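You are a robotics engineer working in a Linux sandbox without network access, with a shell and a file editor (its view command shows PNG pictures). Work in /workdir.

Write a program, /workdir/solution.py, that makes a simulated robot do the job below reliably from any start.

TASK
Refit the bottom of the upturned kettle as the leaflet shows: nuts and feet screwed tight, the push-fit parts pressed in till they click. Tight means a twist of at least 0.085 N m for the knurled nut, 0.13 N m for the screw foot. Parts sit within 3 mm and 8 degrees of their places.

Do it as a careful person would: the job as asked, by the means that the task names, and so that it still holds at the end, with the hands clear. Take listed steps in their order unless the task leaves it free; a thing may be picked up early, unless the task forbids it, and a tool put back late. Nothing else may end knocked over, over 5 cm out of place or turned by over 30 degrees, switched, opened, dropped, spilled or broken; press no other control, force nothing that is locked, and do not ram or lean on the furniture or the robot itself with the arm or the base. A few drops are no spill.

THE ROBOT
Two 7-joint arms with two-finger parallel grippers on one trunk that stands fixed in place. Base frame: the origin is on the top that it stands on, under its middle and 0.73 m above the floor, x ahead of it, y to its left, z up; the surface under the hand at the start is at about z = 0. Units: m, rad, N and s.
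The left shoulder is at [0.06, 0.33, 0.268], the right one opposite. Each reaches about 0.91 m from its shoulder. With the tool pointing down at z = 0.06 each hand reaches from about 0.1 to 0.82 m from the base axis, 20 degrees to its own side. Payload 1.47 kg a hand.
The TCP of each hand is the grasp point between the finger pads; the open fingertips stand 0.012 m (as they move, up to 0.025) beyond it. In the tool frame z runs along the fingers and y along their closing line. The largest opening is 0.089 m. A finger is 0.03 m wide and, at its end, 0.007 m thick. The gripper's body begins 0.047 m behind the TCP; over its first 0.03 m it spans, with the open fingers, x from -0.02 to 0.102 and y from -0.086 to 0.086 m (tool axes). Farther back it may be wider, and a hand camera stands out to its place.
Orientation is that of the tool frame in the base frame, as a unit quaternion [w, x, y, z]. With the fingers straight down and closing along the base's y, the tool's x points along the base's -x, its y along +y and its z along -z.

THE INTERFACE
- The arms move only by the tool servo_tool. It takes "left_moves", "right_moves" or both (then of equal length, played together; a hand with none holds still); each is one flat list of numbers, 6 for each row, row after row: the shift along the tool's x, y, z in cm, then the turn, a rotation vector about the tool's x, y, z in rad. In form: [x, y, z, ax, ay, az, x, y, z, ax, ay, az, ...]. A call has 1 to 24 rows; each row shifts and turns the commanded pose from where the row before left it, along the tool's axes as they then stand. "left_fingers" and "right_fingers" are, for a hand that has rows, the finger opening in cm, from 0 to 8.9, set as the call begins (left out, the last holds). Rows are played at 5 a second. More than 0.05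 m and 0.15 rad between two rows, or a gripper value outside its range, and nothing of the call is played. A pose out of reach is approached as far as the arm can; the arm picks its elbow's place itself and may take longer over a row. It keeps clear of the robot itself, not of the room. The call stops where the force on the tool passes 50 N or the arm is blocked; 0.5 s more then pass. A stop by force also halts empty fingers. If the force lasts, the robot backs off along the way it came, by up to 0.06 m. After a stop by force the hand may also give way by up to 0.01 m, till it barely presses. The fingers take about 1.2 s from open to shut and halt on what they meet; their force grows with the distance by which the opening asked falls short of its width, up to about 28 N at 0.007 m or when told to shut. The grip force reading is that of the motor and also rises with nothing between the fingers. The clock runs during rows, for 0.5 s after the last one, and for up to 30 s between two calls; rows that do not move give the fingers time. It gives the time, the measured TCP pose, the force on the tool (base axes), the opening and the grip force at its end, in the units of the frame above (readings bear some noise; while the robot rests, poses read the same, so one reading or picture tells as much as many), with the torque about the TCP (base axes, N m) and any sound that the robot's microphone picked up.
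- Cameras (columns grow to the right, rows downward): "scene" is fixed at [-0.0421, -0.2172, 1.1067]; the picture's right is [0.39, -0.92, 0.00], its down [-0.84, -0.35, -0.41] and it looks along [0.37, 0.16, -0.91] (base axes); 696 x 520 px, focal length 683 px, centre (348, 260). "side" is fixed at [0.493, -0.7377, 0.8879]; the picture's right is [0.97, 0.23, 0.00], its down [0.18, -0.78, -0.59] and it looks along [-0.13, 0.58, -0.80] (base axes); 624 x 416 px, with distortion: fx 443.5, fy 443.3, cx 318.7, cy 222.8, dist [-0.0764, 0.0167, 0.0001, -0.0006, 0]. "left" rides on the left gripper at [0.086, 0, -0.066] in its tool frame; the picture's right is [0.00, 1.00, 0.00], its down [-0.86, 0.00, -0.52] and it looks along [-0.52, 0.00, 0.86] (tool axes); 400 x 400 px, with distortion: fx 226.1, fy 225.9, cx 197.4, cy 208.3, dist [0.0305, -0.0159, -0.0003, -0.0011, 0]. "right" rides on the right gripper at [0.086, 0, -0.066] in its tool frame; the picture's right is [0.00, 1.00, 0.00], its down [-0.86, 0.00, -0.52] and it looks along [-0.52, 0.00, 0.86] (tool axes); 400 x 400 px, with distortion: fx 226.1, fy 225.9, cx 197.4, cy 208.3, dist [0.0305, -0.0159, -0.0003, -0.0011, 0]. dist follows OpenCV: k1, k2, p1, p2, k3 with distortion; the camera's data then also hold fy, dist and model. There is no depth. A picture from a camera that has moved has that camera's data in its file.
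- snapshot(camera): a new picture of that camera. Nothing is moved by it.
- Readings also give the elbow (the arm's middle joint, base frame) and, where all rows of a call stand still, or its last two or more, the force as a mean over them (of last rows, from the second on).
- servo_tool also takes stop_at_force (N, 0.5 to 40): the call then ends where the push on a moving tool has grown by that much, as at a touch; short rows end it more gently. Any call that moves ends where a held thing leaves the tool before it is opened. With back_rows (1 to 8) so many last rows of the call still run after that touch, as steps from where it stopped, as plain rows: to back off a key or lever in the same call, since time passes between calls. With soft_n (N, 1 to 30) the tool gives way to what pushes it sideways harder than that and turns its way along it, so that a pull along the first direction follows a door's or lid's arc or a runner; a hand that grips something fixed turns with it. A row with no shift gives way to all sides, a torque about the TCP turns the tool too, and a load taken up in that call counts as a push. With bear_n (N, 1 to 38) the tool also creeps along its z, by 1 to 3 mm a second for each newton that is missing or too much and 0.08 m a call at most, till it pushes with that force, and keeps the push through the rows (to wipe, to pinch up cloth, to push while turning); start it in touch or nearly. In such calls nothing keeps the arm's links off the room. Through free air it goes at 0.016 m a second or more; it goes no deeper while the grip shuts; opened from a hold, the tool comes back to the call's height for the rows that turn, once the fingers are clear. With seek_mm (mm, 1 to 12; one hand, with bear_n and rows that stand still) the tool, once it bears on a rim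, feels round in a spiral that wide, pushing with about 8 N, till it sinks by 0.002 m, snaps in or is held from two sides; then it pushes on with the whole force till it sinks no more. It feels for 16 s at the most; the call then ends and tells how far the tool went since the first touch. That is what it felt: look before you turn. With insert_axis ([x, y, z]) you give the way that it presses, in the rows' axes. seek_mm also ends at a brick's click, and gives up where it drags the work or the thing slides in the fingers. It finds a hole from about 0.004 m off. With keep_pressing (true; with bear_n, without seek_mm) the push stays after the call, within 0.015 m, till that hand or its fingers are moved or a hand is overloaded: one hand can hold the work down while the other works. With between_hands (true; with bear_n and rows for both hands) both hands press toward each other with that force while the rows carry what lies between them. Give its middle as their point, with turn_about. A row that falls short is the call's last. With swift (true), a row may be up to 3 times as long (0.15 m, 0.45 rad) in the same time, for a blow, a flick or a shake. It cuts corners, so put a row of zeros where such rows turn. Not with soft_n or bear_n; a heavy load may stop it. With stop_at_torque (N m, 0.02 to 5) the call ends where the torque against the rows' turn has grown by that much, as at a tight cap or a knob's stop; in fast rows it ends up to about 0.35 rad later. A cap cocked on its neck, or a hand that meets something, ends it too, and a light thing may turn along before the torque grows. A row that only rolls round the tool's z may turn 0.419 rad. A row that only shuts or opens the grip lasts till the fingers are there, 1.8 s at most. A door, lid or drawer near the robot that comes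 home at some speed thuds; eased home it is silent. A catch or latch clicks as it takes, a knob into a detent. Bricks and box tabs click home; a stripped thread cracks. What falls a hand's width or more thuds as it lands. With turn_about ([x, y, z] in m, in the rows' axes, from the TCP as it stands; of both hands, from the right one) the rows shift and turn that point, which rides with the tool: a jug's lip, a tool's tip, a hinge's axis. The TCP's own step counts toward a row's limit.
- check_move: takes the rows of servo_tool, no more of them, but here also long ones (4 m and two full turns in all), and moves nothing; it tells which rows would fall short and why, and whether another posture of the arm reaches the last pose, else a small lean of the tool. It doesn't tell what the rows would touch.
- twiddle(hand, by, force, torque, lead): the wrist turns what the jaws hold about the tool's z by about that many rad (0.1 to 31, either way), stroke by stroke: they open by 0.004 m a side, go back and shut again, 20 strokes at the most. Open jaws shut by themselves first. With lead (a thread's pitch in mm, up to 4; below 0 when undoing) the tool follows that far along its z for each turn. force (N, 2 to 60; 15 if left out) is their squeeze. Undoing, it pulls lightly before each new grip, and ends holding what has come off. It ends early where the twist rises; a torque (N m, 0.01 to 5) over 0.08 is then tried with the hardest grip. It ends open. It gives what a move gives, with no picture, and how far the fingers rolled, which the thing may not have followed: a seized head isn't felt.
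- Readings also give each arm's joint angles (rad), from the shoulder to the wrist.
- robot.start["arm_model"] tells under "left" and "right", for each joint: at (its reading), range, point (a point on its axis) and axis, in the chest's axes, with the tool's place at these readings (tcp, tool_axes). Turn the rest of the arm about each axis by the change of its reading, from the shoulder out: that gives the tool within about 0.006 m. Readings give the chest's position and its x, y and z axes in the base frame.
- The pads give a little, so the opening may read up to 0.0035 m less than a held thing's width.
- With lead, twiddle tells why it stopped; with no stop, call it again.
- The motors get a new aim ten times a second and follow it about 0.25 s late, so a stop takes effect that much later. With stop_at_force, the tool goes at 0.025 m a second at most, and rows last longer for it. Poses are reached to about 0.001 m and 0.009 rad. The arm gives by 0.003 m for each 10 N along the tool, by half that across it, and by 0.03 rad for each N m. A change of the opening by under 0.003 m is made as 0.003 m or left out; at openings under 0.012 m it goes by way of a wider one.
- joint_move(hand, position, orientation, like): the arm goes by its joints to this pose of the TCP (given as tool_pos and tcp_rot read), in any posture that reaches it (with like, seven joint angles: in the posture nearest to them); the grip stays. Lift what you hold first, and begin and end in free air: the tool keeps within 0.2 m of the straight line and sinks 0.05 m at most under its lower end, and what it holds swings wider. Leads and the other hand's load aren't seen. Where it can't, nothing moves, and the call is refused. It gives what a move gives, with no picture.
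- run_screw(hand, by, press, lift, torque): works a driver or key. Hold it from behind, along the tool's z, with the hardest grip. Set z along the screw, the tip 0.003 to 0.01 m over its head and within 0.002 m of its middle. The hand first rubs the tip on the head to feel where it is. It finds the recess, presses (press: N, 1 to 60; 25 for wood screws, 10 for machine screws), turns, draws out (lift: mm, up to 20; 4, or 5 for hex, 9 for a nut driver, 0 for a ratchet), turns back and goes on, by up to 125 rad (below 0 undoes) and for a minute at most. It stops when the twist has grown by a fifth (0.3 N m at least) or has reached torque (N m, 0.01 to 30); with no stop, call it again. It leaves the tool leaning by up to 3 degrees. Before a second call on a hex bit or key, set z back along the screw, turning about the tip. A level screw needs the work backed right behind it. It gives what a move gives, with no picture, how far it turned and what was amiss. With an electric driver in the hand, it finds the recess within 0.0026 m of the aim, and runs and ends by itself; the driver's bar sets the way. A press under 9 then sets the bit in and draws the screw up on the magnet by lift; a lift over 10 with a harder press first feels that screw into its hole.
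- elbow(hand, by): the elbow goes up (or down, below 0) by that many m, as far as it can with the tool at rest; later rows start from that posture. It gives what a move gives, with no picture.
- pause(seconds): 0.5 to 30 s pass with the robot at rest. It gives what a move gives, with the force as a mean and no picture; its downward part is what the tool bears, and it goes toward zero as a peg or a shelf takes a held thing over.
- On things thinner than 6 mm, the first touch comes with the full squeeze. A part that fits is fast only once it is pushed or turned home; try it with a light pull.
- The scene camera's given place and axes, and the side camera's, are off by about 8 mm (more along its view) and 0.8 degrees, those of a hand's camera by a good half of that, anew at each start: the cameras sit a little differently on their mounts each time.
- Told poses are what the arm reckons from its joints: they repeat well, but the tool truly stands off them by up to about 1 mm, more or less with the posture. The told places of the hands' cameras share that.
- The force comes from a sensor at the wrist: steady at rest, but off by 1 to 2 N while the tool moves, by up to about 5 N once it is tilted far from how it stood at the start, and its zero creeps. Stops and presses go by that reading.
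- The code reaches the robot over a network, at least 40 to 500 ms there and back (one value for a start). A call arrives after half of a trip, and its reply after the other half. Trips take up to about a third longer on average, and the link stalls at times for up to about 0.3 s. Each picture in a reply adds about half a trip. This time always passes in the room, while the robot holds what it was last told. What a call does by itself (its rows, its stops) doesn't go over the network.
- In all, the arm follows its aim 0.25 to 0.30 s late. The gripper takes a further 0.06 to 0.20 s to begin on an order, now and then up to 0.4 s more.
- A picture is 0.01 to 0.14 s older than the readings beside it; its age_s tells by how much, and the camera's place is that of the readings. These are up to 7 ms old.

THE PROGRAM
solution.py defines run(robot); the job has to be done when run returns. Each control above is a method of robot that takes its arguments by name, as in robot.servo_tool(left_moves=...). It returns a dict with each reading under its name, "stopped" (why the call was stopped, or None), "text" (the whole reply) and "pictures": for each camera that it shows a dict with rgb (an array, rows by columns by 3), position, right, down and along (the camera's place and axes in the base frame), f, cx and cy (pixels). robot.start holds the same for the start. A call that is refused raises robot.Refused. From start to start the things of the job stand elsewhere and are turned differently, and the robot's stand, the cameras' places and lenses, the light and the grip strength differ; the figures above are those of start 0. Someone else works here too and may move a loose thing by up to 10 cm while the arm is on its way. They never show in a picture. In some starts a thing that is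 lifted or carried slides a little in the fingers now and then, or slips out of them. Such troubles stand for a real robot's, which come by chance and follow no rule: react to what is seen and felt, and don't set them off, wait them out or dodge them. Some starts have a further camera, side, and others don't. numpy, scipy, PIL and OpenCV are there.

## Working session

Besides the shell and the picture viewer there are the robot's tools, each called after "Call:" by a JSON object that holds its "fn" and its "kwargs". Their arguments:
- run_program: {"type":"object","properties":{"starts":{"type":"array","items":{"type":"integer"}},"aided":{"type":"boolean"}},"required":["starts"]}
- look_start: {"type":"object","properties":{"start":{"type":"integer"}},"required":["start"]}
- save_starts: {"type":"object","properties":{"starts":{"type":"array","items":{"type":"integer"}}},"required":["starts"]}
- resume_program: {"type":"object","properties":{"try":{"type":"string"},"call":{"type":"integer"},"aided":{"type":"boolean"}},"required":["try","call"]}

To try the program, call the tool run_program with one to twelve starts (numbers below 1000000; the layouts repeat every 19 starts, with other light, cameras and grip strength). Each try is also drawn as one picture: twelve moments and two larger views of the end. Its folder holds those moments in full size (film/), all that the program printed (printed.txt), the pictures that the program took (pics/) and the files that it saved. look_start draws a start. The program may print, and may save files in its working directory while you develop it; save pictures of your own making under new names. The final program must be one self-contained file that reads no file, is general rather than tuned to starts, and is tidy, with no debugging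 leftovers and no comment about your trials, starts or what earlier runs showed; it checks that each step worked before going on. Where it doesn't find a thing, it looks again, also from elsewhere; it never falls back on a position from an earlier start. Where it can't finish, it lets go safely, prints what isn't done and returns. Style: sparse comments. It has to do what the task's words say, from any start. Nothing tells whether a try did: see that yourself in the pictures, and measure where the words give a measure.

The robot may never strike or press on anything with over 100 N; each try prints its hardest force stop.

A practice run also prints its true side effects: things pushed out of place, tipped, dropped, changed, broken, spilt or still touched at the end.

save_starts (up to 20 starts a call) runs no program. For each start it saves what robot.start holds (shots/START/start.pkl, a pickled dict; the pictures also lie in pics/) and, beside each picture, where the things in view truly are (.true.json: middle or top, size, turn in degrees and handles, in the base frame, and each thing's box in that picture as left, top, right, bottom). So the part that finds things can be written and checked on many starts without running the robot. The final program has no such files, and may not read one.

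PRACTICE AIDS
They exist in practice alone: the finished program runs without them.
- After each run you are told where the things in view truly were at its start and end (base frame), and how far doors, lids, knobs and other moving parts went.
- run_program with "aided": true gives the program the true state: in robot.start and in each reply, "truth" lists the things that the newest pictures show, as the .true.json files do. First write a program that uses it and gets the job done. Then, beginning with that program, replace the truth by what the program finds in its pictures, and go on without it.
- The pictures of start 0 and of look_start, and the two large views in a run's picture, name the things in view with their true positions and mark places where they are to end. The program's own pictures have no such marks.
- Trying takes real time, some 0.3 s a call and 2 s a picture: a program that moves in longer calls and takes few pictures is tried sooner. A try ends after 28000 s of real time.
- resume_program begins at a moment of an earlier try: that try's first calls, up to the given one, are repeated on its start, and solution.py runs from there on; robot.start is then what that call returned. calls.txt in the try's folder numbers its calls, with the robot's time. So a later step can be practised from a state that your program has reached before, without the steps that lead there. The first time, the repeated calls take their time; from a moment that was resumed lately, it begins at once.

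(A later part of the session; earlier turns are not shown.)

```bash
            for lean in leans * DEG:
                x, _, z = (touch @ spin(y=lean)[:3, :3]).T
                covered = ((np.abs(x - aside[:, None]) < PAD - MM) & (z > -deep[:, None]) & (z < 0.024 - deep[:, None])).sum(1) / len(touch)
                before, after = (-aside * np.sin(a) - deep * np.cos(a) - PAD * abs(np.sin(a)) - carry(spin(y=b), points)[:, 2].min()
                                 for a, b in ((lean, 0), (lean + turn, turn)))
                drop = np.maximum(PAD_GAP - after, 0)
                cost = 0.7 / (covered + 0.02) + 20 * np.abs(aside) + 0.8 * lean ** 2 + (drop > 0) + drop * (300 + 900 * (kind.extent[2] > 0.02))
                for floor in (PAD_GAP,) if turn else (PAD_GAP, 0.005, 0.008):
                    i = np.where(before >= floor, cost, np.inf).argmin()
                    if covered[i] > 0.15 and before[i] >= floor:
                        for half in 0, np.pi:
                            pose = T @ spin(y=lean) @ at(aside[i], 0, fingertip(width) - deep[i], half) @ DOWN
                            lay = (spin(y=turn) @ inv(T) if turn else thing.pose).copy()
                            lay[:3, 3] = 0
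                            if carry(at(z=drop[i]) @ kind.resting(lay) @ pose, palm_balls(width + 0.012)[:, :3]).T[2].min() > 0.026:
                                yield Grasp(pose, width, cost[i], lay)


class Planner(Scene):
    def fine_gap(self, poses, opening):
        """How far the hand keeps from everything but the table under its fingers."""
        near = [thing.solid for thing in self.loose if size(poses[:, :3, 3] - thing.middle).min() < 0.2]
        solids = self.room + near + [(self.kettle, KETTLE_BULK), (self.kettle, self.assembly())]
        fingers, palm = finger_balls(opening), palm_balls(opening)
        return np.minimum(clearance(solids, carry(poses, fingers[:, :3]), fingers[:, 3], 0.01),
                          clearance(solids + [TABLE], carry(poses, palm[:, :3]), palm[:, 3] + 0.004, 0.01))

    def plans(self, arms, goals, opening, costs=None, tags=None):
        """Plans for those tool poses that can be reached, straight down or along the fingers."""
        goals = np.array(goals)
        gaps = self.fine_gap(goals, opening)
        free = np.flatnonzero(gaps > 0.3 * MM)
        leaning = free[goals[free, 2, 2] > -0.98]
        index, ways = np.r_[free, leaning], np.vstack([np.tile(UP, (len(free), 1)), -goals[leaning, :3, 2]])
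        if not len(index):
            return []
        goals, gaps, rise = goals[index], gaps[index], np.full(len(index), 0.05)
        for _ in range(12):
            cramped = self.hand_gap(arms[0], moved(goals, ways * rise[:, None]), opening) < 0.012
            rise += 0.01 * cramped
            if not cramped.any():
                break
        for share in 0.12, 0.3, 0.5, 0.75:
            gaps = np.minimum(gaps, self.fine_gap(moved(goals, ways * rise[:, None] * share), opening))
        keep = np.flatnonzero(~cramped & (gaps > 0.3 * MM))
        hovers = moved(goals, ways * rise[:, None])
        out = []
        for arm in arms if len(keep) else []:
            for k, q, cost in zip(keep, *self.postures(arm, hovers[keep], opening, [goals[keep]])):
                cost += 400 * max(0.0055 - gaps[k], 0) + 8 * rise[k] + (0 if costs is None else costs[index[k]])
                if np.isfinite(cost):
                    out.append(Plan(cost - 1.5 * self.stands_at(arm, hovers[k]), arm, goals[k], hovers[k], q, opening, index[k] if tags is None else tags[index[k]]))
        return out

    def stands_at(self, arm, pose):
        return apart(arm.pose, pose) < 0.016 and size(turn_of(inv(arm.pose) @ pose)) < 0.22

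    def seat_plans(self, arms, step, grasp):
        """Plans to bring a part in this grasp to its seat, at each turn that suits it."""
        yaws = np.arange(0, 2 * np.pi - 0.01, step.kind.period or 15 * DEG)
        return self.plans(arms, [self.kettle @ step.seat @ at(yaw=yaw) @ grasp.pose for yaw in yaws], grasp.width + 0.006)

    def best_grasp(self, thing, grasps, arms):
        best = None
        grasps = sorted(grasps, key=lambda grasp: grasp.cost)
        for margin, extra in (0.012, 0), (0.007, 2.5):
            for first in range(0, len(grasps), 48):
                for width in {round(grasp.width, 4) for grasp in grasps[first:first + 48]}:
                    some = [grasp for grasp in grasps[first:first + 48] if round(grasp.width, 4) == width]
                    if best is None or some[0].cost + extra < best.cost - 0.6:
                        costs = [grasp.cost + extra for grasp in some]
                        plans = self.plans(arms, [thing.pose @ grasp.pose for grasp in some], min(width + margin, 0.0885), costs, some)
                        best = min(plans + [best] * (best is not None), key=lambda plan: plan.cost, default=None)
        return best

    def plan_grasp(self, thing, step):
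        """The grasp that takes a part to its seat or, failing that, one that brings it nearer to being so taken."""
        if thing.upright and not thing.propped:
            best = []
            for arm in self.arms:
                grasps, onward = list(fitting_grasps(step)), {}
                for grasp in grasps:
                    key = round(heading(grasp.pose) % (step.kind.period or 15 * DEG) + 1e-3, 2) if step.kind.period else 0
                    if key not in onward:
                        onward[key] = min(self.seat_plans([arm], step, grasp), key=lambda plan: plan.cost, default=None)
                    grasp.onward = onward[key]
                    grasp.cost = grasp.onward.cost if grasp.onward else np.inf
                best.append(self.best_grasp(thing, [grasp for grasp in grasps if grasp.onward], [arm]))
            plan = min(filter(None, best), key=lambda plan: plan.cost, default=None)
            if plan and (plan.cost - plan.tag.cost < 5 or thing.shifted):
                return plan
        elif not thing.propped:
            plan = self.best_grasp(thing, moving_grasps(thing, True), self.arms)
            if plan and (plan.cost - plan.tag.cost < 5 and plan.tag.cost < min(g.cost for g in moving_grasps(thing, True)) + 2 or thing.shifted):
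                return plan
        else:
            plan = None
        plan = self.best_grasp(thing, moving_grasps(thing, False), self.arms) or plan
        if plan is None:
            raise Trouble("no way to take the %s" % thing.kind.name)
        return plan

    def free_spots(self, arm, kind):
        """Bare places on the table with room for the hand, the best first."""
        radius = size(kind.extent[:2]) / 2
        tall = self.room + [(self.kettle, KETTLE_HULL)] + [(at(*other.base), shape(disc(150, 0, 300))) for other in self.arms]
        column = self.cells[:, None] + UP * np.array([[0.01], [0.15]])
        roomy = clearance(tall, column, 0.0, 0.16)
        around = clearance([thing.solid for thing in self.loose], column[:, :1], radius, 0.06)
        bare = np.array([self.bare[size(self.cells - cell) < radius + 0.022].all() for cell in self.cells])
        reach = size(self.cells - arm.base)
        cost = 1.5 * size((self.cells - arm.pose[:3, 3])[:, :2]) - 7 * roomy - 14 * around + 5 * np.maximum(np.abs(reach - 0.38) - 0.08, 0)
        cost += 3 * ~bare + 9 * (around < 0.02) + 9 * (roomy < 0.05 + radius)
        spots = []
        for _ in range(5):
            spots.append((self.cells[cost.argmin()], cost.min()))
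            cost = cost + 9 * (size(self.cells - spots[-1][0]) < 0.05)
        return spots
E
cat > src/j_job.py <<'E'


# ---------------------------------------------------------------- handling

class Handler(Planner):
    def gripping(self, arm):
        least = 0.0185 if arm.held.kind is SEAL else arm.held.width - 0.004
        return arm.opening > least and self.reply[arm.name + "_gripper_force"] > (2.5 if arm.held.kind is SEAL else 8)

    def check_hold(self, arm):
        if not self.gripping(arm):
            name, self.last_place = arm.held.kind.name, arm.pose[:3, 3]
            arm.hold(None)
            raise Trouble("the %s slipped out" % name)

    def look_round(self, thing):
        """Goes to where a thing shows from another side."""
        eyes = [evidence.view.pose[:3, 3] for evidence in thing.evidence]
        options = []
        for arm in [thing.evidence[-1].view.arm] if eyes else self.arms:
            goals = np.array([eye_pose(thing.middle, distance, yaw, tilt * DEG) for distance, tilt in ((0.165, 0), (0.175, 20), (0.19, 45), (0.19, -12)) for yaw in ROUND[::2]])
            Q, costs = self.postures(arm, goals, 0.04)
            costs[self.hand_gap(arm, goals, 0.04) < 0.01] = np.inf
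            for goal, q, cost in zip(goals, Q, costs):
                eye = carry(goal, CAMERA)
                if np.isfinite(cost) and not blocked(KETTLE_HULL, carry(inv(self.kettle), thing.middle[None]), carry(inv(self.kettle), eye))[0]:
                    options.append((cost + sum(40 * max(0.13 - size(eye - other), 0) for other in eyes), arm, goal, q))
        if not options:
            raise Trouble("no good view of the %s" % thing.kind.name)
        _, arm, goal, q = min(options, key=lambda option: option[0])
        self.fingers(arm, 0.04)
        self.go(arm, goal, q)
        return arm

    def take(self, step):
        """Ends with the step's part held upright from above."""
        thing, watcher, shifts = None, None, 0
        for _ in range(20):
            if thing is None:
                thing, watcher = self.find(step.kind, self.last_place), None
            self.last_place, thing.shifted = thing.middle, shifts > 0
            if thing.doubtful or not (thing.upright or thing.evidence):
                watcher = self.look_round(thing)
                thing = self.examine(watcher, thing)
                continue
            plan = self.plan_grasp(thing, step)
            arm, grasp = plan.arm, plan.tag
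            note("plan", step.kind.name, arm.name, "cost", round(plan.cost, 2), round(grasp.cost, 2), "lean", round(np.arccos(-plan.goal[2, 2]) / DEG), "final" if grasp.lay is None else grasp.lay[2, :3].round(1), (thing.middle / MM).round(1), thing.pose[2, :3].round(2))  # DEV
            if step.kind is COVER and grasp.lay is None and not self.measured_from(grasp.onward):
                self.measure_kettle(grasp.onward)
                watcher = None
            if abs(arm.opening - plan.opening) > 0.002:
                self.fingers(arm, plan.opening)
            if watcher is not arm or not self.stands_at(arm, plan.hover):
                self.go(arm, plan.hover, plan.posture)
                thing, watcher = self.examine(arm, thing), arm
                continue
            self.pick(plan, thing)
            if grasp.lay is None:
                return arm, grasp
            shifts += size(grasp.lay[2, :3] - thing.pose[2, :3]) < 0.1 and not thing.propped
            thing, watcher = self.put(arm, grasp.lay), None
        raise Trouble("the %s does not come right" % step.kind.name)

    def measured_from(self, plan):
        return self.gauge is not None and self.gauge[0] is plan.arm and size(turn_of(inv(self.gauge[1]) @ plan.goal)) < 0.6

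    def measure_kettle(self, plan):
        """The cover hides the kettle, so the camera measures it beforehand from where the hand will come."""
        self.go(plan.arm, plan.hover, plan.posture)
        self.track_kettle(self.look(plan.arm))
        self.gauge = plan.arm, plan.goal

    def pick(self, plan, thing):
        arm, grasp = plan.arm, plan.tag
        self.slide(arm, moved(plan.goal, plan.way * 0.025))
        if self.slide(arm, plan.goal, step=0.005, stop_at_force=5)["stopped"] and apart(arm.pose, plan.goal) > 0.002:
            self.loose.remove(thing)
            raise Trouble("the fingers met something on the way to the %s" % thing.kind.name)
        self.settle(arm, plan.goal)
        self.fingers(arm, 0.02 if thing.kind is SEAL else 0)
        held = Thing(thing.kind, inv(arm.pose) @ thing.pose, 1)
        held.pose[1, 3], held.width = inv(grasp.pose)[1, 3], grasp.width
        note("pick", "width", round(arm.opening / MM, 1), "of", round(grasp.width / MM, 1), "off", ((inv(plan.goal) @ arm.pose)[:3, 3] / MM).round(2))  # DEV
        self.loose.remove(thing)
        arm.hold(held)
        if not self.gripping(arm) or arm.opening > grasp.width + 0.004:
            arm.hold(None)
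            self.fingers(arm, plan.opening)
            self.slide(arm, plan.hover)
            self.scan(self.look(arm))
            raise Trouble("the fingers did not close on the %s" % thing.kind.name)
        if thing.kind in (BLUE_LINK, RED_LINK) and grasp.lay is None and (arm.opening > 0.013) != (grasp.width > 0.013):
            held.pose, held.width = held.pose @ at(yaw=np.pi / 2), 0.026 - grasp.width
        self.look(arm)  # DEV
        self.slide(arm, plan.hover)
        self.check_hold(arm)

    def put(self, arm, lay):
        """Sets the held part down on a bare place, turned as given."""
        held = arm.held
        opening = min(held.width + 0.012, 0.0885)
        tool = held.kind.resting(lay) @ inv(held.pose)
        drop = max(PAD_GAP - 0.7 * MM - carry(tool, [(x, 0, fingertip(held.width)) for x in (-PAD, PAD)])[:, 2].min(), 0)
        for _ in range(4):
            spots = self.free_spots(arm, held.kind)
            goals = [at(*spot[:2], drop, yaw) @ tool for spot, _ in spots for yaw in ROUND[::2]]
            plan = min(self.plans([arm], goals, opening, np.repeat([cost for _, cost in spots], 12)), key=lambda plan: plan.cost, default=None)
            if plan is None:
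                raise Trouble("no place to set the %s down" % held.kind.name)
            self.go(arm, plan.hover, plan.posture)
            self.check_hold(arm)
            self.scan(self.look(arm))
            placed = Thing(held.kind, moved(plan.goal @ held.pose, -drop * UP), 0.6)
            if self.fine_gap(plan.goal[None], opening)[0] > 0 and clearance([thing.solid for thing in self.loose], placed.filling()[None], 0.0)[0] > 0.005:
                break
        note("put", (placed.middle / MM).round(1), "drop", round(drop / MM, 1), "lean", round(np.arccos(-plan.goal[2, 2]) / DEG), round(plan.cost, 2))  # DEV
        self.slide(arm, moved(plan.goal, UP * 0.012))
        self.settle(arm, moved(plan.goal, UP * 0.008))
        self.slide(arm, moved(plan.goal, -UP * 0.004), step=0.002, stop_at_force=2.5)
        self.fingers(arm, opening)
        arm.hold(None)
        self.slide(arm, plan.hover)
        self.loose.append(placed)
        return placed


# ---------------------------------------------------------------- fitting

class Fitter(Handler):
    def __init__(self, robot):
        super().__init__(robot)
        self.last_place = self.gauge = None
        self.zero = np.zeros(3)

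    def height(self, arm, goal):
        return arm.pose[2, 3] - goal[2, 3]

    def inward(self, arm):
        way = (arm.base - arm.pose[:3, 3]) * (1, 1, 0)
        return way / size(way)

    def press(self, arm, most, done=lambda: False, stride=9):
        """Pushes straight down in steps, making up for the arm's sideways give."""
        start, leaned = arm.pose[:3, 3].copy(), (arm.force - self.zero)[2]
        for _ in range(16):
            force = arm.force - self.zero
            if done() or force[2] > most - 2:
                break
            more = min(stride, most - force[2])
            aside = self.inward(arm) * (force[2] + more - leaned) * 0.06 * MM + (force * 0.12 * MM + 0.3 * (start - arm.pose[:3, 3])) * (1, 1, 0)
            leaned = force[2] + more
            self.nudge(arm, aside - UP * more * 0.4 * MM)

    def ease(self, arm):
        for _ in range(6):
            force = arm.force - self.zero
            if force[2] < 3:
                break
            self.nudge(arm, (UP * force[2] * 0.4 - self.inward(arm) * force[2] * 0.07 + force * (0.12, 0.12, 0)) * MM)

    def come_over(self, arm, pose):
        self.slide(arm, pose, rest=1)
        self.settle(arm, pose)
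        self.call("pause", seconds=0.5)
        self.zero = arm.force

    def touch_down(self, arm, goal, force=4):
        self.slide(arm, moved(goal, -UP * 0.003), step=0.003, stop_at_force=force)

    def in_hand(self, arm, view):
        """How the held part has slid along the pads, as far as the camera can tell."""
        held = arm.held
        body, pose = centred(held.kind), arm.pose @ held.pose @ at(*held.kind.middle)
        x, y, z = arm.pose[:3, :3].T
        free = np.array([np.r_[x, 0, 0, 0], np.r_[0, 0, 0, y], np.r_[y, 0, 0, 0], np.r_[0, 0, 0, z]])
        best = search([view], body, pose, grid(free, (0.008, 0.0005), (0.2, 0.05), (0.0005, 0.0005)), every=1 + 3 * (held.kind is COVER))
        best, agree, _ = refine([view], body, best, free[:3 + bool(held.kind.period)], reaches=(2, 1.5, 1.5, 1.2))
        note("in hand", ((best - pose)[:3, 3] @ arm.pose[:3, :3] / MM).round(2), (turn_of(best @ inv(pose)) @ arm.pose[:3, :3] / DEG).round(1), round(agree, 2))  # DEV
        return inv(arm.pose) @ best @ at(*-held.kind.middle), agree

    def insert(self, arm, step):
        held = arm.held
        plan = min(self.seat_plans([arm], step, Grasp(inv(held.pose), held.width)), key=lambda plan: plan.cost, default=None)
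        if plan is None:
            raise Trouble("no way to the seat of the %s" % step.kind.name)
        seat = inv(self.kettle) @ plan.goal @ held.pose
        self.go(arm, plan.hover, plan.posture)
        self.check_hold(arm)
        if step.kind is not COVER:
            self.track_kettle(self.look(arm))
            self.slide(arm, moved(self.kettle @ seat @ inv(held.pose), UP * (step.meets + 0.012)))
        view = self.look(arm)
        if step.kind is not COVER:
            self.track_kettle(view, 0.002)
        grip, agree = self.in_hand(arm, view)
        if step.kind is COVER and agree > 0.4:
            held.pose = grip
        goal = self.kettle @ seat @ inv(held.pose)
        clicks = self.clicks
        self.come_over(arm, moved(goal, UP * (step.meets + 0.004)))
        self.check_hold(arm)
        note("over", ((arm.pose - goal)[:3, 3] / MM).round(2))  # DEV
        self.enter(arm, step, goal)
        getattr(self, step.finish)(arm, step, goal, clicks)
        self.slide(arm, moved(arm.pose, UP * (plan.hover[2, 3] - arm.pose[2, 3])))

    def enter(self, arm, step, goal):
        """Lowers the part till it stops, and feels for its guide where it stops too high."""
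        limit = (step.meets + step.sinks) / 2 if step.finish != "work_on" else step.meets - 0.002
        self.touch_down(arm, goal, 1.5 if step.kind is SEAL else 4)
        note("down", ((arm.pose - goal)[:3, 3] / MM).round(2), "limit", round(limit / MM, 1))  # DEV
        for reach in () if step.kind is SEAL else (2, 3, 4):
            if self.height(arm, goal) < limit:
                return
            self.play(arm, np.zeros((3, 6)), bear_n=6, seek_mm=reach)
            note("SEEK", ((arm.pose - goal)[:3, 3] / MM).round(2), self.reply["text"].split("\n")[-1], self.reply["stopped"])  # DEV
            self.check_hold(arm)
        if step.kind is not SEAL and self.height(arm, goal) > limit:
            raise Trouble("the %s does not go onto its seat" % step.kind.name)

    def let_go(self, arm):
        self.ease(arm)
        self.fingers(arm, arm.held.width + 0.006)
        arm.hold(None)

    def lay(self, arm, step, goal, clicks):
        self.press(arm, 7)
        note("laid", ((arm.pose - goal)[:3, 3] / MM).round(2))  # DEV
        if self.height(arm, goal) > 0.002:
            raise Trouble("the %s stays too high" % step.kind.name)
        self.let_go(arm)

    def work_on(self, arm, step, goal, clicks):
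        """Twists a snug part down onto its spigot."""
        for _ in range(14):
            if (arm.force - self.zero)[2] > 11:
                break
            self.play(arm, [(0, 0, 0.06, 0, 0, 0.1), (0, 0, 0.06, 0, 0, -0.2), (0, 0, 0.04, 0, 0, 0.1)])
        self.lay(arm, step, goal, clicks)

    def click(self, arm, step, goal, clicks):
        self.press(arm, 33, lambda: self.clicks > clicks or self.height(arm, goal) < -0.003)
        note("clicked", self.clicks - clicks, ((arm.pose - goal)[:3, 3] / MM).round(2), (arm.force - self.zero).round(1))  # DEV
        self.let_go(arm)
        if self.clicks == clicks:
            self.push_on_top(arm, step, 0, 42, lambda: self.clicks > clicks)
        if self.clicks == clicks:
            raise Trouble("the %s does not click" % step.kind.name)

    def push_on_top(self, arm, step, opening, most, done):
        """Presses on a part with the fingertips; returns how high over its seat it ends."""
        top = step.kind.body[0, 6] if step.kind is SWITCH_ARM else step.kind.extent[2]
        spot = self.kettle @ step.seat @ at(*step.kind.pinches[0][0][0, :2], top + fingertip(opening))
        self.slide(arm, moved(arm.pose, UP * (spot[2, 3] + 0.034 - arm.pose[2, 3])))
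        plan = min(self.plans([arm], [spot @ at(yaw=yaw) @ DOWN for yaw in ROUND], opening), key=lambda plan: plan.cost, default=None)
        if plan is None:
            raise Trouble("no room to press on the %s" % step.kind.name)
        local = inv(self.kettle) @ plan.goal
        self.fingers(arm, opening)
        self.go(arm, plan.hover, plan.posture)
        self.track_kettle(self.look(arm))
        goal = self.kettle @ local
        self.come_over(arm, moved(goal, UP * (step.sinks + 0.006)))
        self.touch_down(arm, goal, 3)
        note("top", ((arm.pose - goal)[:3, 3] / MM).round(2))  # DEV
        self.press(arm, most, done)
        left = self.height(arm, goal)
        note("top pressed", round(left / MM, 2), (arm.force - self.zero).round(1))  # DEV
        self.ease(arm)
        return left

    def slip_over(self, arm, step, goal, clicks):
        """The seal is oval in the grip: it rounds out on the coupler's top, and is then pushed down from both sides."""
        for opening in 0.024, 0.028, 0.032, 0.038:
            self.fingers(arm, opening)
        arm.hold(None)
        if abs(self.push_on_top(arm, step, 0.0245, 22, lambda: False)) > 0.0025:
            raise Trouble("the seal does not go down")

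    def free_arc(self, arm, axis, opening):
        """The widest range of turns of the tool about its present one that touches nothing."""
        turns = np.arange(-66, 67) * 5 * DEG
        poses = np.array([axis @ at(yaw=turn) for turn in turns])
        joint = arm.q[6] - arm.side * turns
        free = (self.fine_gap(poses, opening) > 1.2 * MM) & (joint > arm.low[6] + 0.2) & (joint < arm.high[6] - 0.2)
        Q = np.c_[np.tile(arm.q[:6], (len(turns), 1)), joint]
        free &= self.gaps(arm, Q, opening)[0] > 0.004
        free[66] = True
        arcs = ndimage.label(free)[0]
        return turns[arcs == arcs[66]][[0, -1]]

    def screw(self, arm, step, goal, clicks):
        """Turns stroke by stroke, and at the end in small steps till the twist is there."""
        self.press(arm, 6)
        self.ease(arm)
        opening = arm.held.width + 0.006
        axis = moved(goal, (arm.pose - goal)[:3, 3] * (0.5, 0.5, 0))
        first, last = self.free_arc(arm, axis, opening)
        note("arc", round(first / DEG), round(last / DEG), "height", round(self.height(arm, goal) / MM, 2))  # DEV
        height, angle, turned, idle, slowly = step.sinks, 0.0, 0.0, [arm.torque[2]], False

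        def turn_to(end, most, fingers=None, lead=0.0, **options):
            count = int(np.ceil(abs(end - angle) / most))
            row = (0, 0, 100 * lead * (end - angle) / count / 2 / np.pi, 0, 0, (end - angle) / count)
            self.play(arm, [np.zeros(6)] * (fingers is not None) + [row] * count, fingers, **options)
            middle = (angle + end) / 2
            return middle + wrap(turn_of(inv(axis) @ arm.pose)[2] - middle)

        while turned < 2 * np.pi * (step.sinks / step.pitch + 4):
            if angle > last - 0.15:
                angle = turn_to(first, 0.4, opening)
                self.settle(arm, moved(axis, UP * height) @ at(yaw=first))
                idle.append(arm.torque[2])
                self.fingers(arm, 0) if slowly else None
                shut = None if slowly else 0
            else:
                shut = None
            before = angle
            if slowly:
                angle = turn_to(angle + 0.1, 0.4, shut)
            else:
                angle = turn_to(last, 0.4, shut, step.pitch, stop_at_torque=0.1)
            turned += angle - before
            height = max(height - step.pitch * (angle - before) / 2 / np.pi, 0)
            twist = arm.torque[2] - np.median(idle[-8:])
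            note("stroke", slowly, round(turned / 2 / np.pi, 2), "twist", round(twist, 3), "w", round(arm.opening / MM, 1), (arm.force - self.zero).round(1), bool(self.reply["stopped"]))  # DEV
            self.check_hold(arm)
            if twist > step.twist:
                break
            slowly = twist > 0.035 or (not slowly and bool(self.reply["stopped"]))
        else:
            raise Trouble("the %s does not get tight" % step.kind.name)
        self.play(arm, (0, 0, 0, 0, 0, -0.02))
        self.let_go(arm)

    def recover(self):
        """Lifts the hands clear and sets down what they hold."""
        for arm in self.arms:
            if not arm.held and arm.opening < 0.004:
                self.fingers(arm, 0.012)
            for _ in range(8):
                if self.hand_gap(arm, arm.pose[None], arm.opening)[0] > 0.011:
                    break
                self.slide(arm, moved(arm.pose, UP * 0.02 if arm.pose[2, 2] < -0.95 else -0.02 * arm.pose[:3, 2]))
            if arm.held:
                self.check_hold(arm)
                lay = arm.pose @ arm.held.pose
                self.put(arm, max((T for T, _ in arm.held.kind.rests), key=lambda T: T[2, :3] @ lay[2, :3]) * np.r_[1, 1, 1, 0] + np.diag([0, 0, 0, 1]))

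    def fit(self, step):
        self.last_place = None
        for _ in range(6):
            try:
                self.recover()
                note("STEP", step.kind.name)  # DEV
                arm, _ = self.take(step)
                self.insert(arm, step)
                self.fitted.append(step)
                self.track_kettle(self.look(arm))
                return
            except Lost:
                raise
            except Trouble as trouble:
                note("TROUBLE", trouble)  # DEV
                if step in self.fitted:
                    return
                reason = trouble
        raise reason

    def complete(self):
        wanted = [step.kind for step in STEPS] + [HOLDER]
        return all(sum(thing.trust > 0.22 for thing in self.known(kind)) >= wanted.count(kind) for kind in wanted)

    def work(self):
        for view in self.get_bearings():
            self.scan(view)
        self.survey(self.complete)
        for step in STEPS:
            self.fit(step)


def run(robot):
    fitter = Fitter(robot)
    watch(fitter)  # DEV
    try:
        fitter.work()
    except (Trouble, robot.Refused) as trouble:
        print("Stopped:", trouble)
    try:
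        fitter.recover()
        for arm in fitter.arms:
            fitter.park(arm)
    except (Trouble, robot.Refused) as trouble:
        print("While clearing the hands:", trouble)
    left = [step.kind.name for step in STEPS if step not in fitter.fitted]
    print("Not done: " + ", ".join(left) if left else "All parts are fitted.")
    report(fitter)  # DEV
E
cat > x_keep.py <<'E'


import pickle, time, zlib
T0 = time.time(); DEVB = [None]; LOG = []
def note(*a):
    b = DEVB[0]
    line = '%7.1f %4d ' % (b.reply['time_s'], getattr(b, 'calls', 0)) if b else ''
    line += ' '.join(str(x) for x in a).replace('np.float64', '').replace('np.float32', '')
    LOG.append(line); open('log.txt', 'a').write(line + '\n')
def watch(b): DEVB[0] = b
def called(b, control, a):
    b.calls = getattr(b, 'calls', 0) + 1
    r = b.reply; h = a.get('hand') or ('left' if 'left_moves' in a else 'right' if 'right_moves' in a else getattr(b, 'lasthand', 'left')); b.lasthand = h
    arm = b.arms[h == 'right']
    open('calls_dev.txt', 'a').write('%7.1f %4d %s %s p %s w %.1f g %.1f F %s M %s %s | %s | %s\n' % (r['time_s'], b.calls, control[:5], h[0], (arm.pose[:3, 3] * 1000).round(1), r[h + '_gripper_width'] * 1000, r[h + '_gripper_force'], arm.force, arm.torque,
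        {k: (len(v) // 6 if k.endswith('moves') else round(v, 2)) for k, v in a.items() if k not in ('hand', 'position', 'orientation', 'like')}, r['stopped'], r.get('heard')))
    if r.get('heard') and 'snap' not in str(r['heard']): note('HEARD', r['heard'])
    if r['stopped'] and 'stop_at_force' not in a and 'stop_at_torque' not in a: note('STOPPED', r['stopped'])
def keep(b, arm, reply, tag=''):
    b.n = getattr(b, 'n', 0) + 1; b.calls = getattr(b, 'calls', 0) + 1
    d = dict(reply['pictures'][arm.name]); d['state'] = {k: v for k, v in b.reply.items() if k not in ('pictures', 'text', 'truth')}
    d['truth'] = reply.get('truth'); d['hand'] = arm.name; d['lens'] = arm.lens
    d['scene'] = dict(kettle=b.kettle, leaflet=b.leaflet, walls=b.walls, room=b.room, lens={a.name: a.lens for a in b.arms}, fitted=len(b.fitted), parking=[a.parking for a in b.arms],
                      loose=[(t.kind.name, t.pose, t.trust) for t in b.loose], bare=b.bare, held=arm.held and (arm.held.kind.name, arm.held.pose, arm.held.width))
    pickle.dump(d, open('v%03d.pkl' % b.n, 'wb'))
    note('[v%03d %s real %.0f cpu %.0f]' % (b.n, arm.name, time.time() - T0, time.process_time()))
def report(b):
    print('sim %.0f real %.0f cpu %.0f' % (b.reply['time_s'], time.time() - T0, time.process_time()), 'seeks', sum('SEEK' in l for l in LOG))
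    for l in [l for l in LOG if 'TROUBLE' in l or 'HEARD' in l][:6]: print(l[:110])
E
sed -i 's/        self.propped = self.doubtful = False/        self.propped = self.doubtful = self.shifted = False\n        self.width = None/' src/g_spot.py
cat >> lab.py <<'E'
def note(*a): print(*a) if os.environ.get('V') else None
def called(*a): pass
def keep(*a): pass
KN={k.name:k for k in KINDS+[COVER]}
E
./b.sh; cat > /tmp/p1.py <<'E'
import sys;sys.path.insert(0,'/workdir/dev')
from lab import *
for run in RUNS[int(sys.argv[1])::int(sys.argv[2])]:
    sc=scene_of(run);v=sv(run,3,sc)
    class R: pass
    r=R();r.start=sc['start'];b=Fitter(r);b.kettle,b.leaflet,b.walls,b.room=sc['kettle'],sc['leaflet'],sc['walls'],sc['room'];b.plan_parking()
    t0=time.time();first=sc['close'][0][0];done=None
    for n in range(3,first):
        v=sv(run,n,sc);b.scan(v)
        if done is None and b.complete(): done=n
    print('==',run,'complete at',done,'of',first-1,'t',round(time.time()-t0))
    out=[]
    for t in b.loose:
        d,q=min(((size(t.middle[:2]-q['centre'][:2]),q) for q in sc['things']),key=lambda a:a[0]+.01*(a[1]['name']!=t.kind.name))
        if (d>.004 or q['name']!=t.kind.name or abs(np.degrees(np.arccos(t.pose[2,2].clip(-1,1)))-q['tilt'])>45) and not(t.kind is HOLDER and t.trust>.25): out.append(f'{t.kind.name} {t.trust:.2f} z{t.pose[2,2]:.0f} {(t.middle[:2]*1000).round()} ({q["name"]} {d*1000:.0f})')
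    print(len(b.loose),'; '.join(out))
    pickle.dump([(t.kind.name,t.pose,t.trust) for t in b.loose]+[b.bare],open(f'/tmp/loose_{run}.pkl','wb'))
E
python3 /tmp/p1.py 0 2 > /tmp/o1 & python3 /tmp/p1.py 1 2; wait; cat /tmp/o1
```

```text
/dev/vda        252G  2.4G   79G   3% /
716M	../runs
2046 /workdir/solution.py
== 032_start4 complete at 17 of 19 t 15
24 kettle control 0.13 z0 [ 593. -189.] (bottom cover 70); vent cap 0.13 z1 [753.  79.] (ceramic spacer 219); vent cap 0.12 z1 [753.  95.] (ceramic spacer 218); vent cap 0.59 z1 [235. -50.] (screw foot 43); coupler seal 0.20 z0 [  57. -713.] (screw foot 578); coupler seal 0.22 z0 [  34. -764.] (screw foot 634); screw foot 0.56 z1 [ 283. -235.] (screw foot 51)
== 032_start7 complete at 12 of 20 t 13
23 kettle control 0.15 z-1 [ 427. -370.] (bottom cover 54); vent cap 0.12 z1 [ 451. -384.] (bottom cover 48); knurled nut 0.32 z0 [ 95. -33.] (knurled nut 1); screw foot 0.54 z1 [ 586. -101.] (ceramic spacer 76); steam pipe 0.24 z0 [456.   3.] (steam pipe 10); pilot light 0.36 z0 [323. 155.] (pilot light 5); ceramic spacer 0.27 z1 [ 151. -208.] (switch arm 22); vent cap 0.55 z1 [ 195. -361.] (screw foot 75)
== 032_start10 complete at 14 of 25 t 15
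26 ceramic spacer 0.23 z0 [243. -27.] (switch arm 27); vent cap 0.60 z1 [379. 147.] (thermal cut-out 52); vent cap 0.25 z1 [227. -30.] (switch arm 12); kettle control 0.11 z0 [ 388. -355.] (bottom cover 28); vent cap 0.13 z0 [802. 143.] (screw foot 199); ceramic spacer 0.15 z0 [804. 163.] (screw foot 213); coupler seal 0.22 z0 [ 108. -607.] (bottom cover 387); thermal cut-out 0.31 z1 [403. 193.] (thermal cut-out 4); screw foot 0.64 z1 [ 291. -162.] (screw foot 126); steam pipe 0.21 z0 [270. 209.] (steam pipe 12)
== 032_start14 complete at 15 of 21 t 16
22 vent cap 0.20 z1 [746.  -8.] (ceramic spacer 209); vent cap 0.22 z1 [ 386. -269.] (switch arm 10); ceramic spacer 0.43 z0 [ 368. -264.] (switch arm 27)
== 032_start16 complete at 13 of 22 t 16
21 vent cap 0.17 z1 [539. 102.] (switch arm 27); switch arm 0.12 z0 [ -99. -190.] (coupler seal 332); blue link 0.42 z1 [179.  27.] (blue link 9)
== 032_start18 complete at 19 of 21 t 13
20 red link 0.18 z1 [321. 280.] (red link 14); blue link 0.42 z1 [273. 394.] (blue link 7); ceramic spacer 0.39 z1 [ 86. -41.] (ceramic spacer 4)
== 032_start3 complete at None of 20 t 14
27 vent cap 0.15 z0 [227. 103.] (switch arm 28); red link 0.19 z1 [463. 259.] (red link 13); blue link 0.37 z1 [ 381. -231.] (blue link 3); vent cap 0.13 z0 [-84. 134.] (switch arm 317); vent cap 0.59 z1 [ 161. -154.] (screw foot 119); vent cap 0.24 z0 [ -51. -233.] (screw foot 277); vent cap 0.15 z1 [ -35. -330.] (screw foot 225); switch arm 0.15 z0 [803.  59.] (switch paddle 226); ceramic spacer 0.25 z0 [812.  53.] (switch paddle 227); knurled nut 0.19 z1 [551. 267.] (kettle control 15)
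== 032_start5 complete at 13 of 19 t 15
22 pilot light 0.11 z0 [329. 287.] (blue link 59); knurled nut 0.33 z0 [556. 227.] (knurled nut 2); switch arm 0.10 z1 [775. 137.] (knurled nut 224); pilot light 0.36 z1 [394. 218.] (pilot light 6); coupler seal 0.13 z0 [  96. -781.] (screw foot 540)
== 032_start8 complete at 17 of 21 t 18
23 kettle control 0.13 z-1 [ 294. -273.] (bottom cover 66); ceramic spacer 0.38 z0 [293. 139.] (switch arm 28); vent cap 0.10 z0 [ 651. -190.] (thermal cut-out 133); switch arm 0.12 z1 [ 663. -173.] (thermal cut-out 145)
== 032_start12 complete at 11 of 20 t 16
24 vent cap 0.49 z1 [ 487. -258.] (coupler seal 53); vent cap 0.10 z0 [785.  52.] (ceramic spacer 162); ceramic spacer 0.39 z1 [656. -49.] (ceramic spacer 4); bottom cover 0.39 z1 [ 632. -159.] (bottom cover 4); switch arm 0.10 z0 [795.  77.] (ceramic spacer 186); vent cap 0.13 z1 [455. 248.] (switch arm 34); screw foot 0.12 z1 [-92.  83.] (knurled nut 333); switch arm 0.11 z0 [ -98. -160.] (red link 271); screw foot 0.65 z1 [ 219. -208.] (red link 53); blue link 0.54 z1 [267.  50.] (blue link 7)
== 032_start15 complete at 13 of 21 t 15
23 blue link 0.27 z0 [557. 155.] (blue link 4); ceramic spacer 0.23 z0 [176.  90.] (switch arm 28); vent cap 0.14 z1 [166.  74.] (switch arm 14); vent cap 0.23 z0 [ -48. -229.] (coupler seal 255); ceramic spacer 0.16 z0 [ -49. -249.] (coupler seal 253)
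== 032_start17 complete at 14 of 19 t 14
24 vent cap 0.15 z1 [246.  35.] (switch arm 32); vent cap 0.18 z1 [242.  82.] (switch arm 15); vent cap 0.14 z1 [748. -98.] (pilot light 234); vent cap 0.43 z1 [ 401. -320.] (screw foot 89); screw foot 0.59 z1 [ 223. -149.] (red link 95); vent cap 0.17 z0 [757. 307.] (kettle control 297); vent cap 0.22 z1 [755. 292.] (kettle control 291)
```

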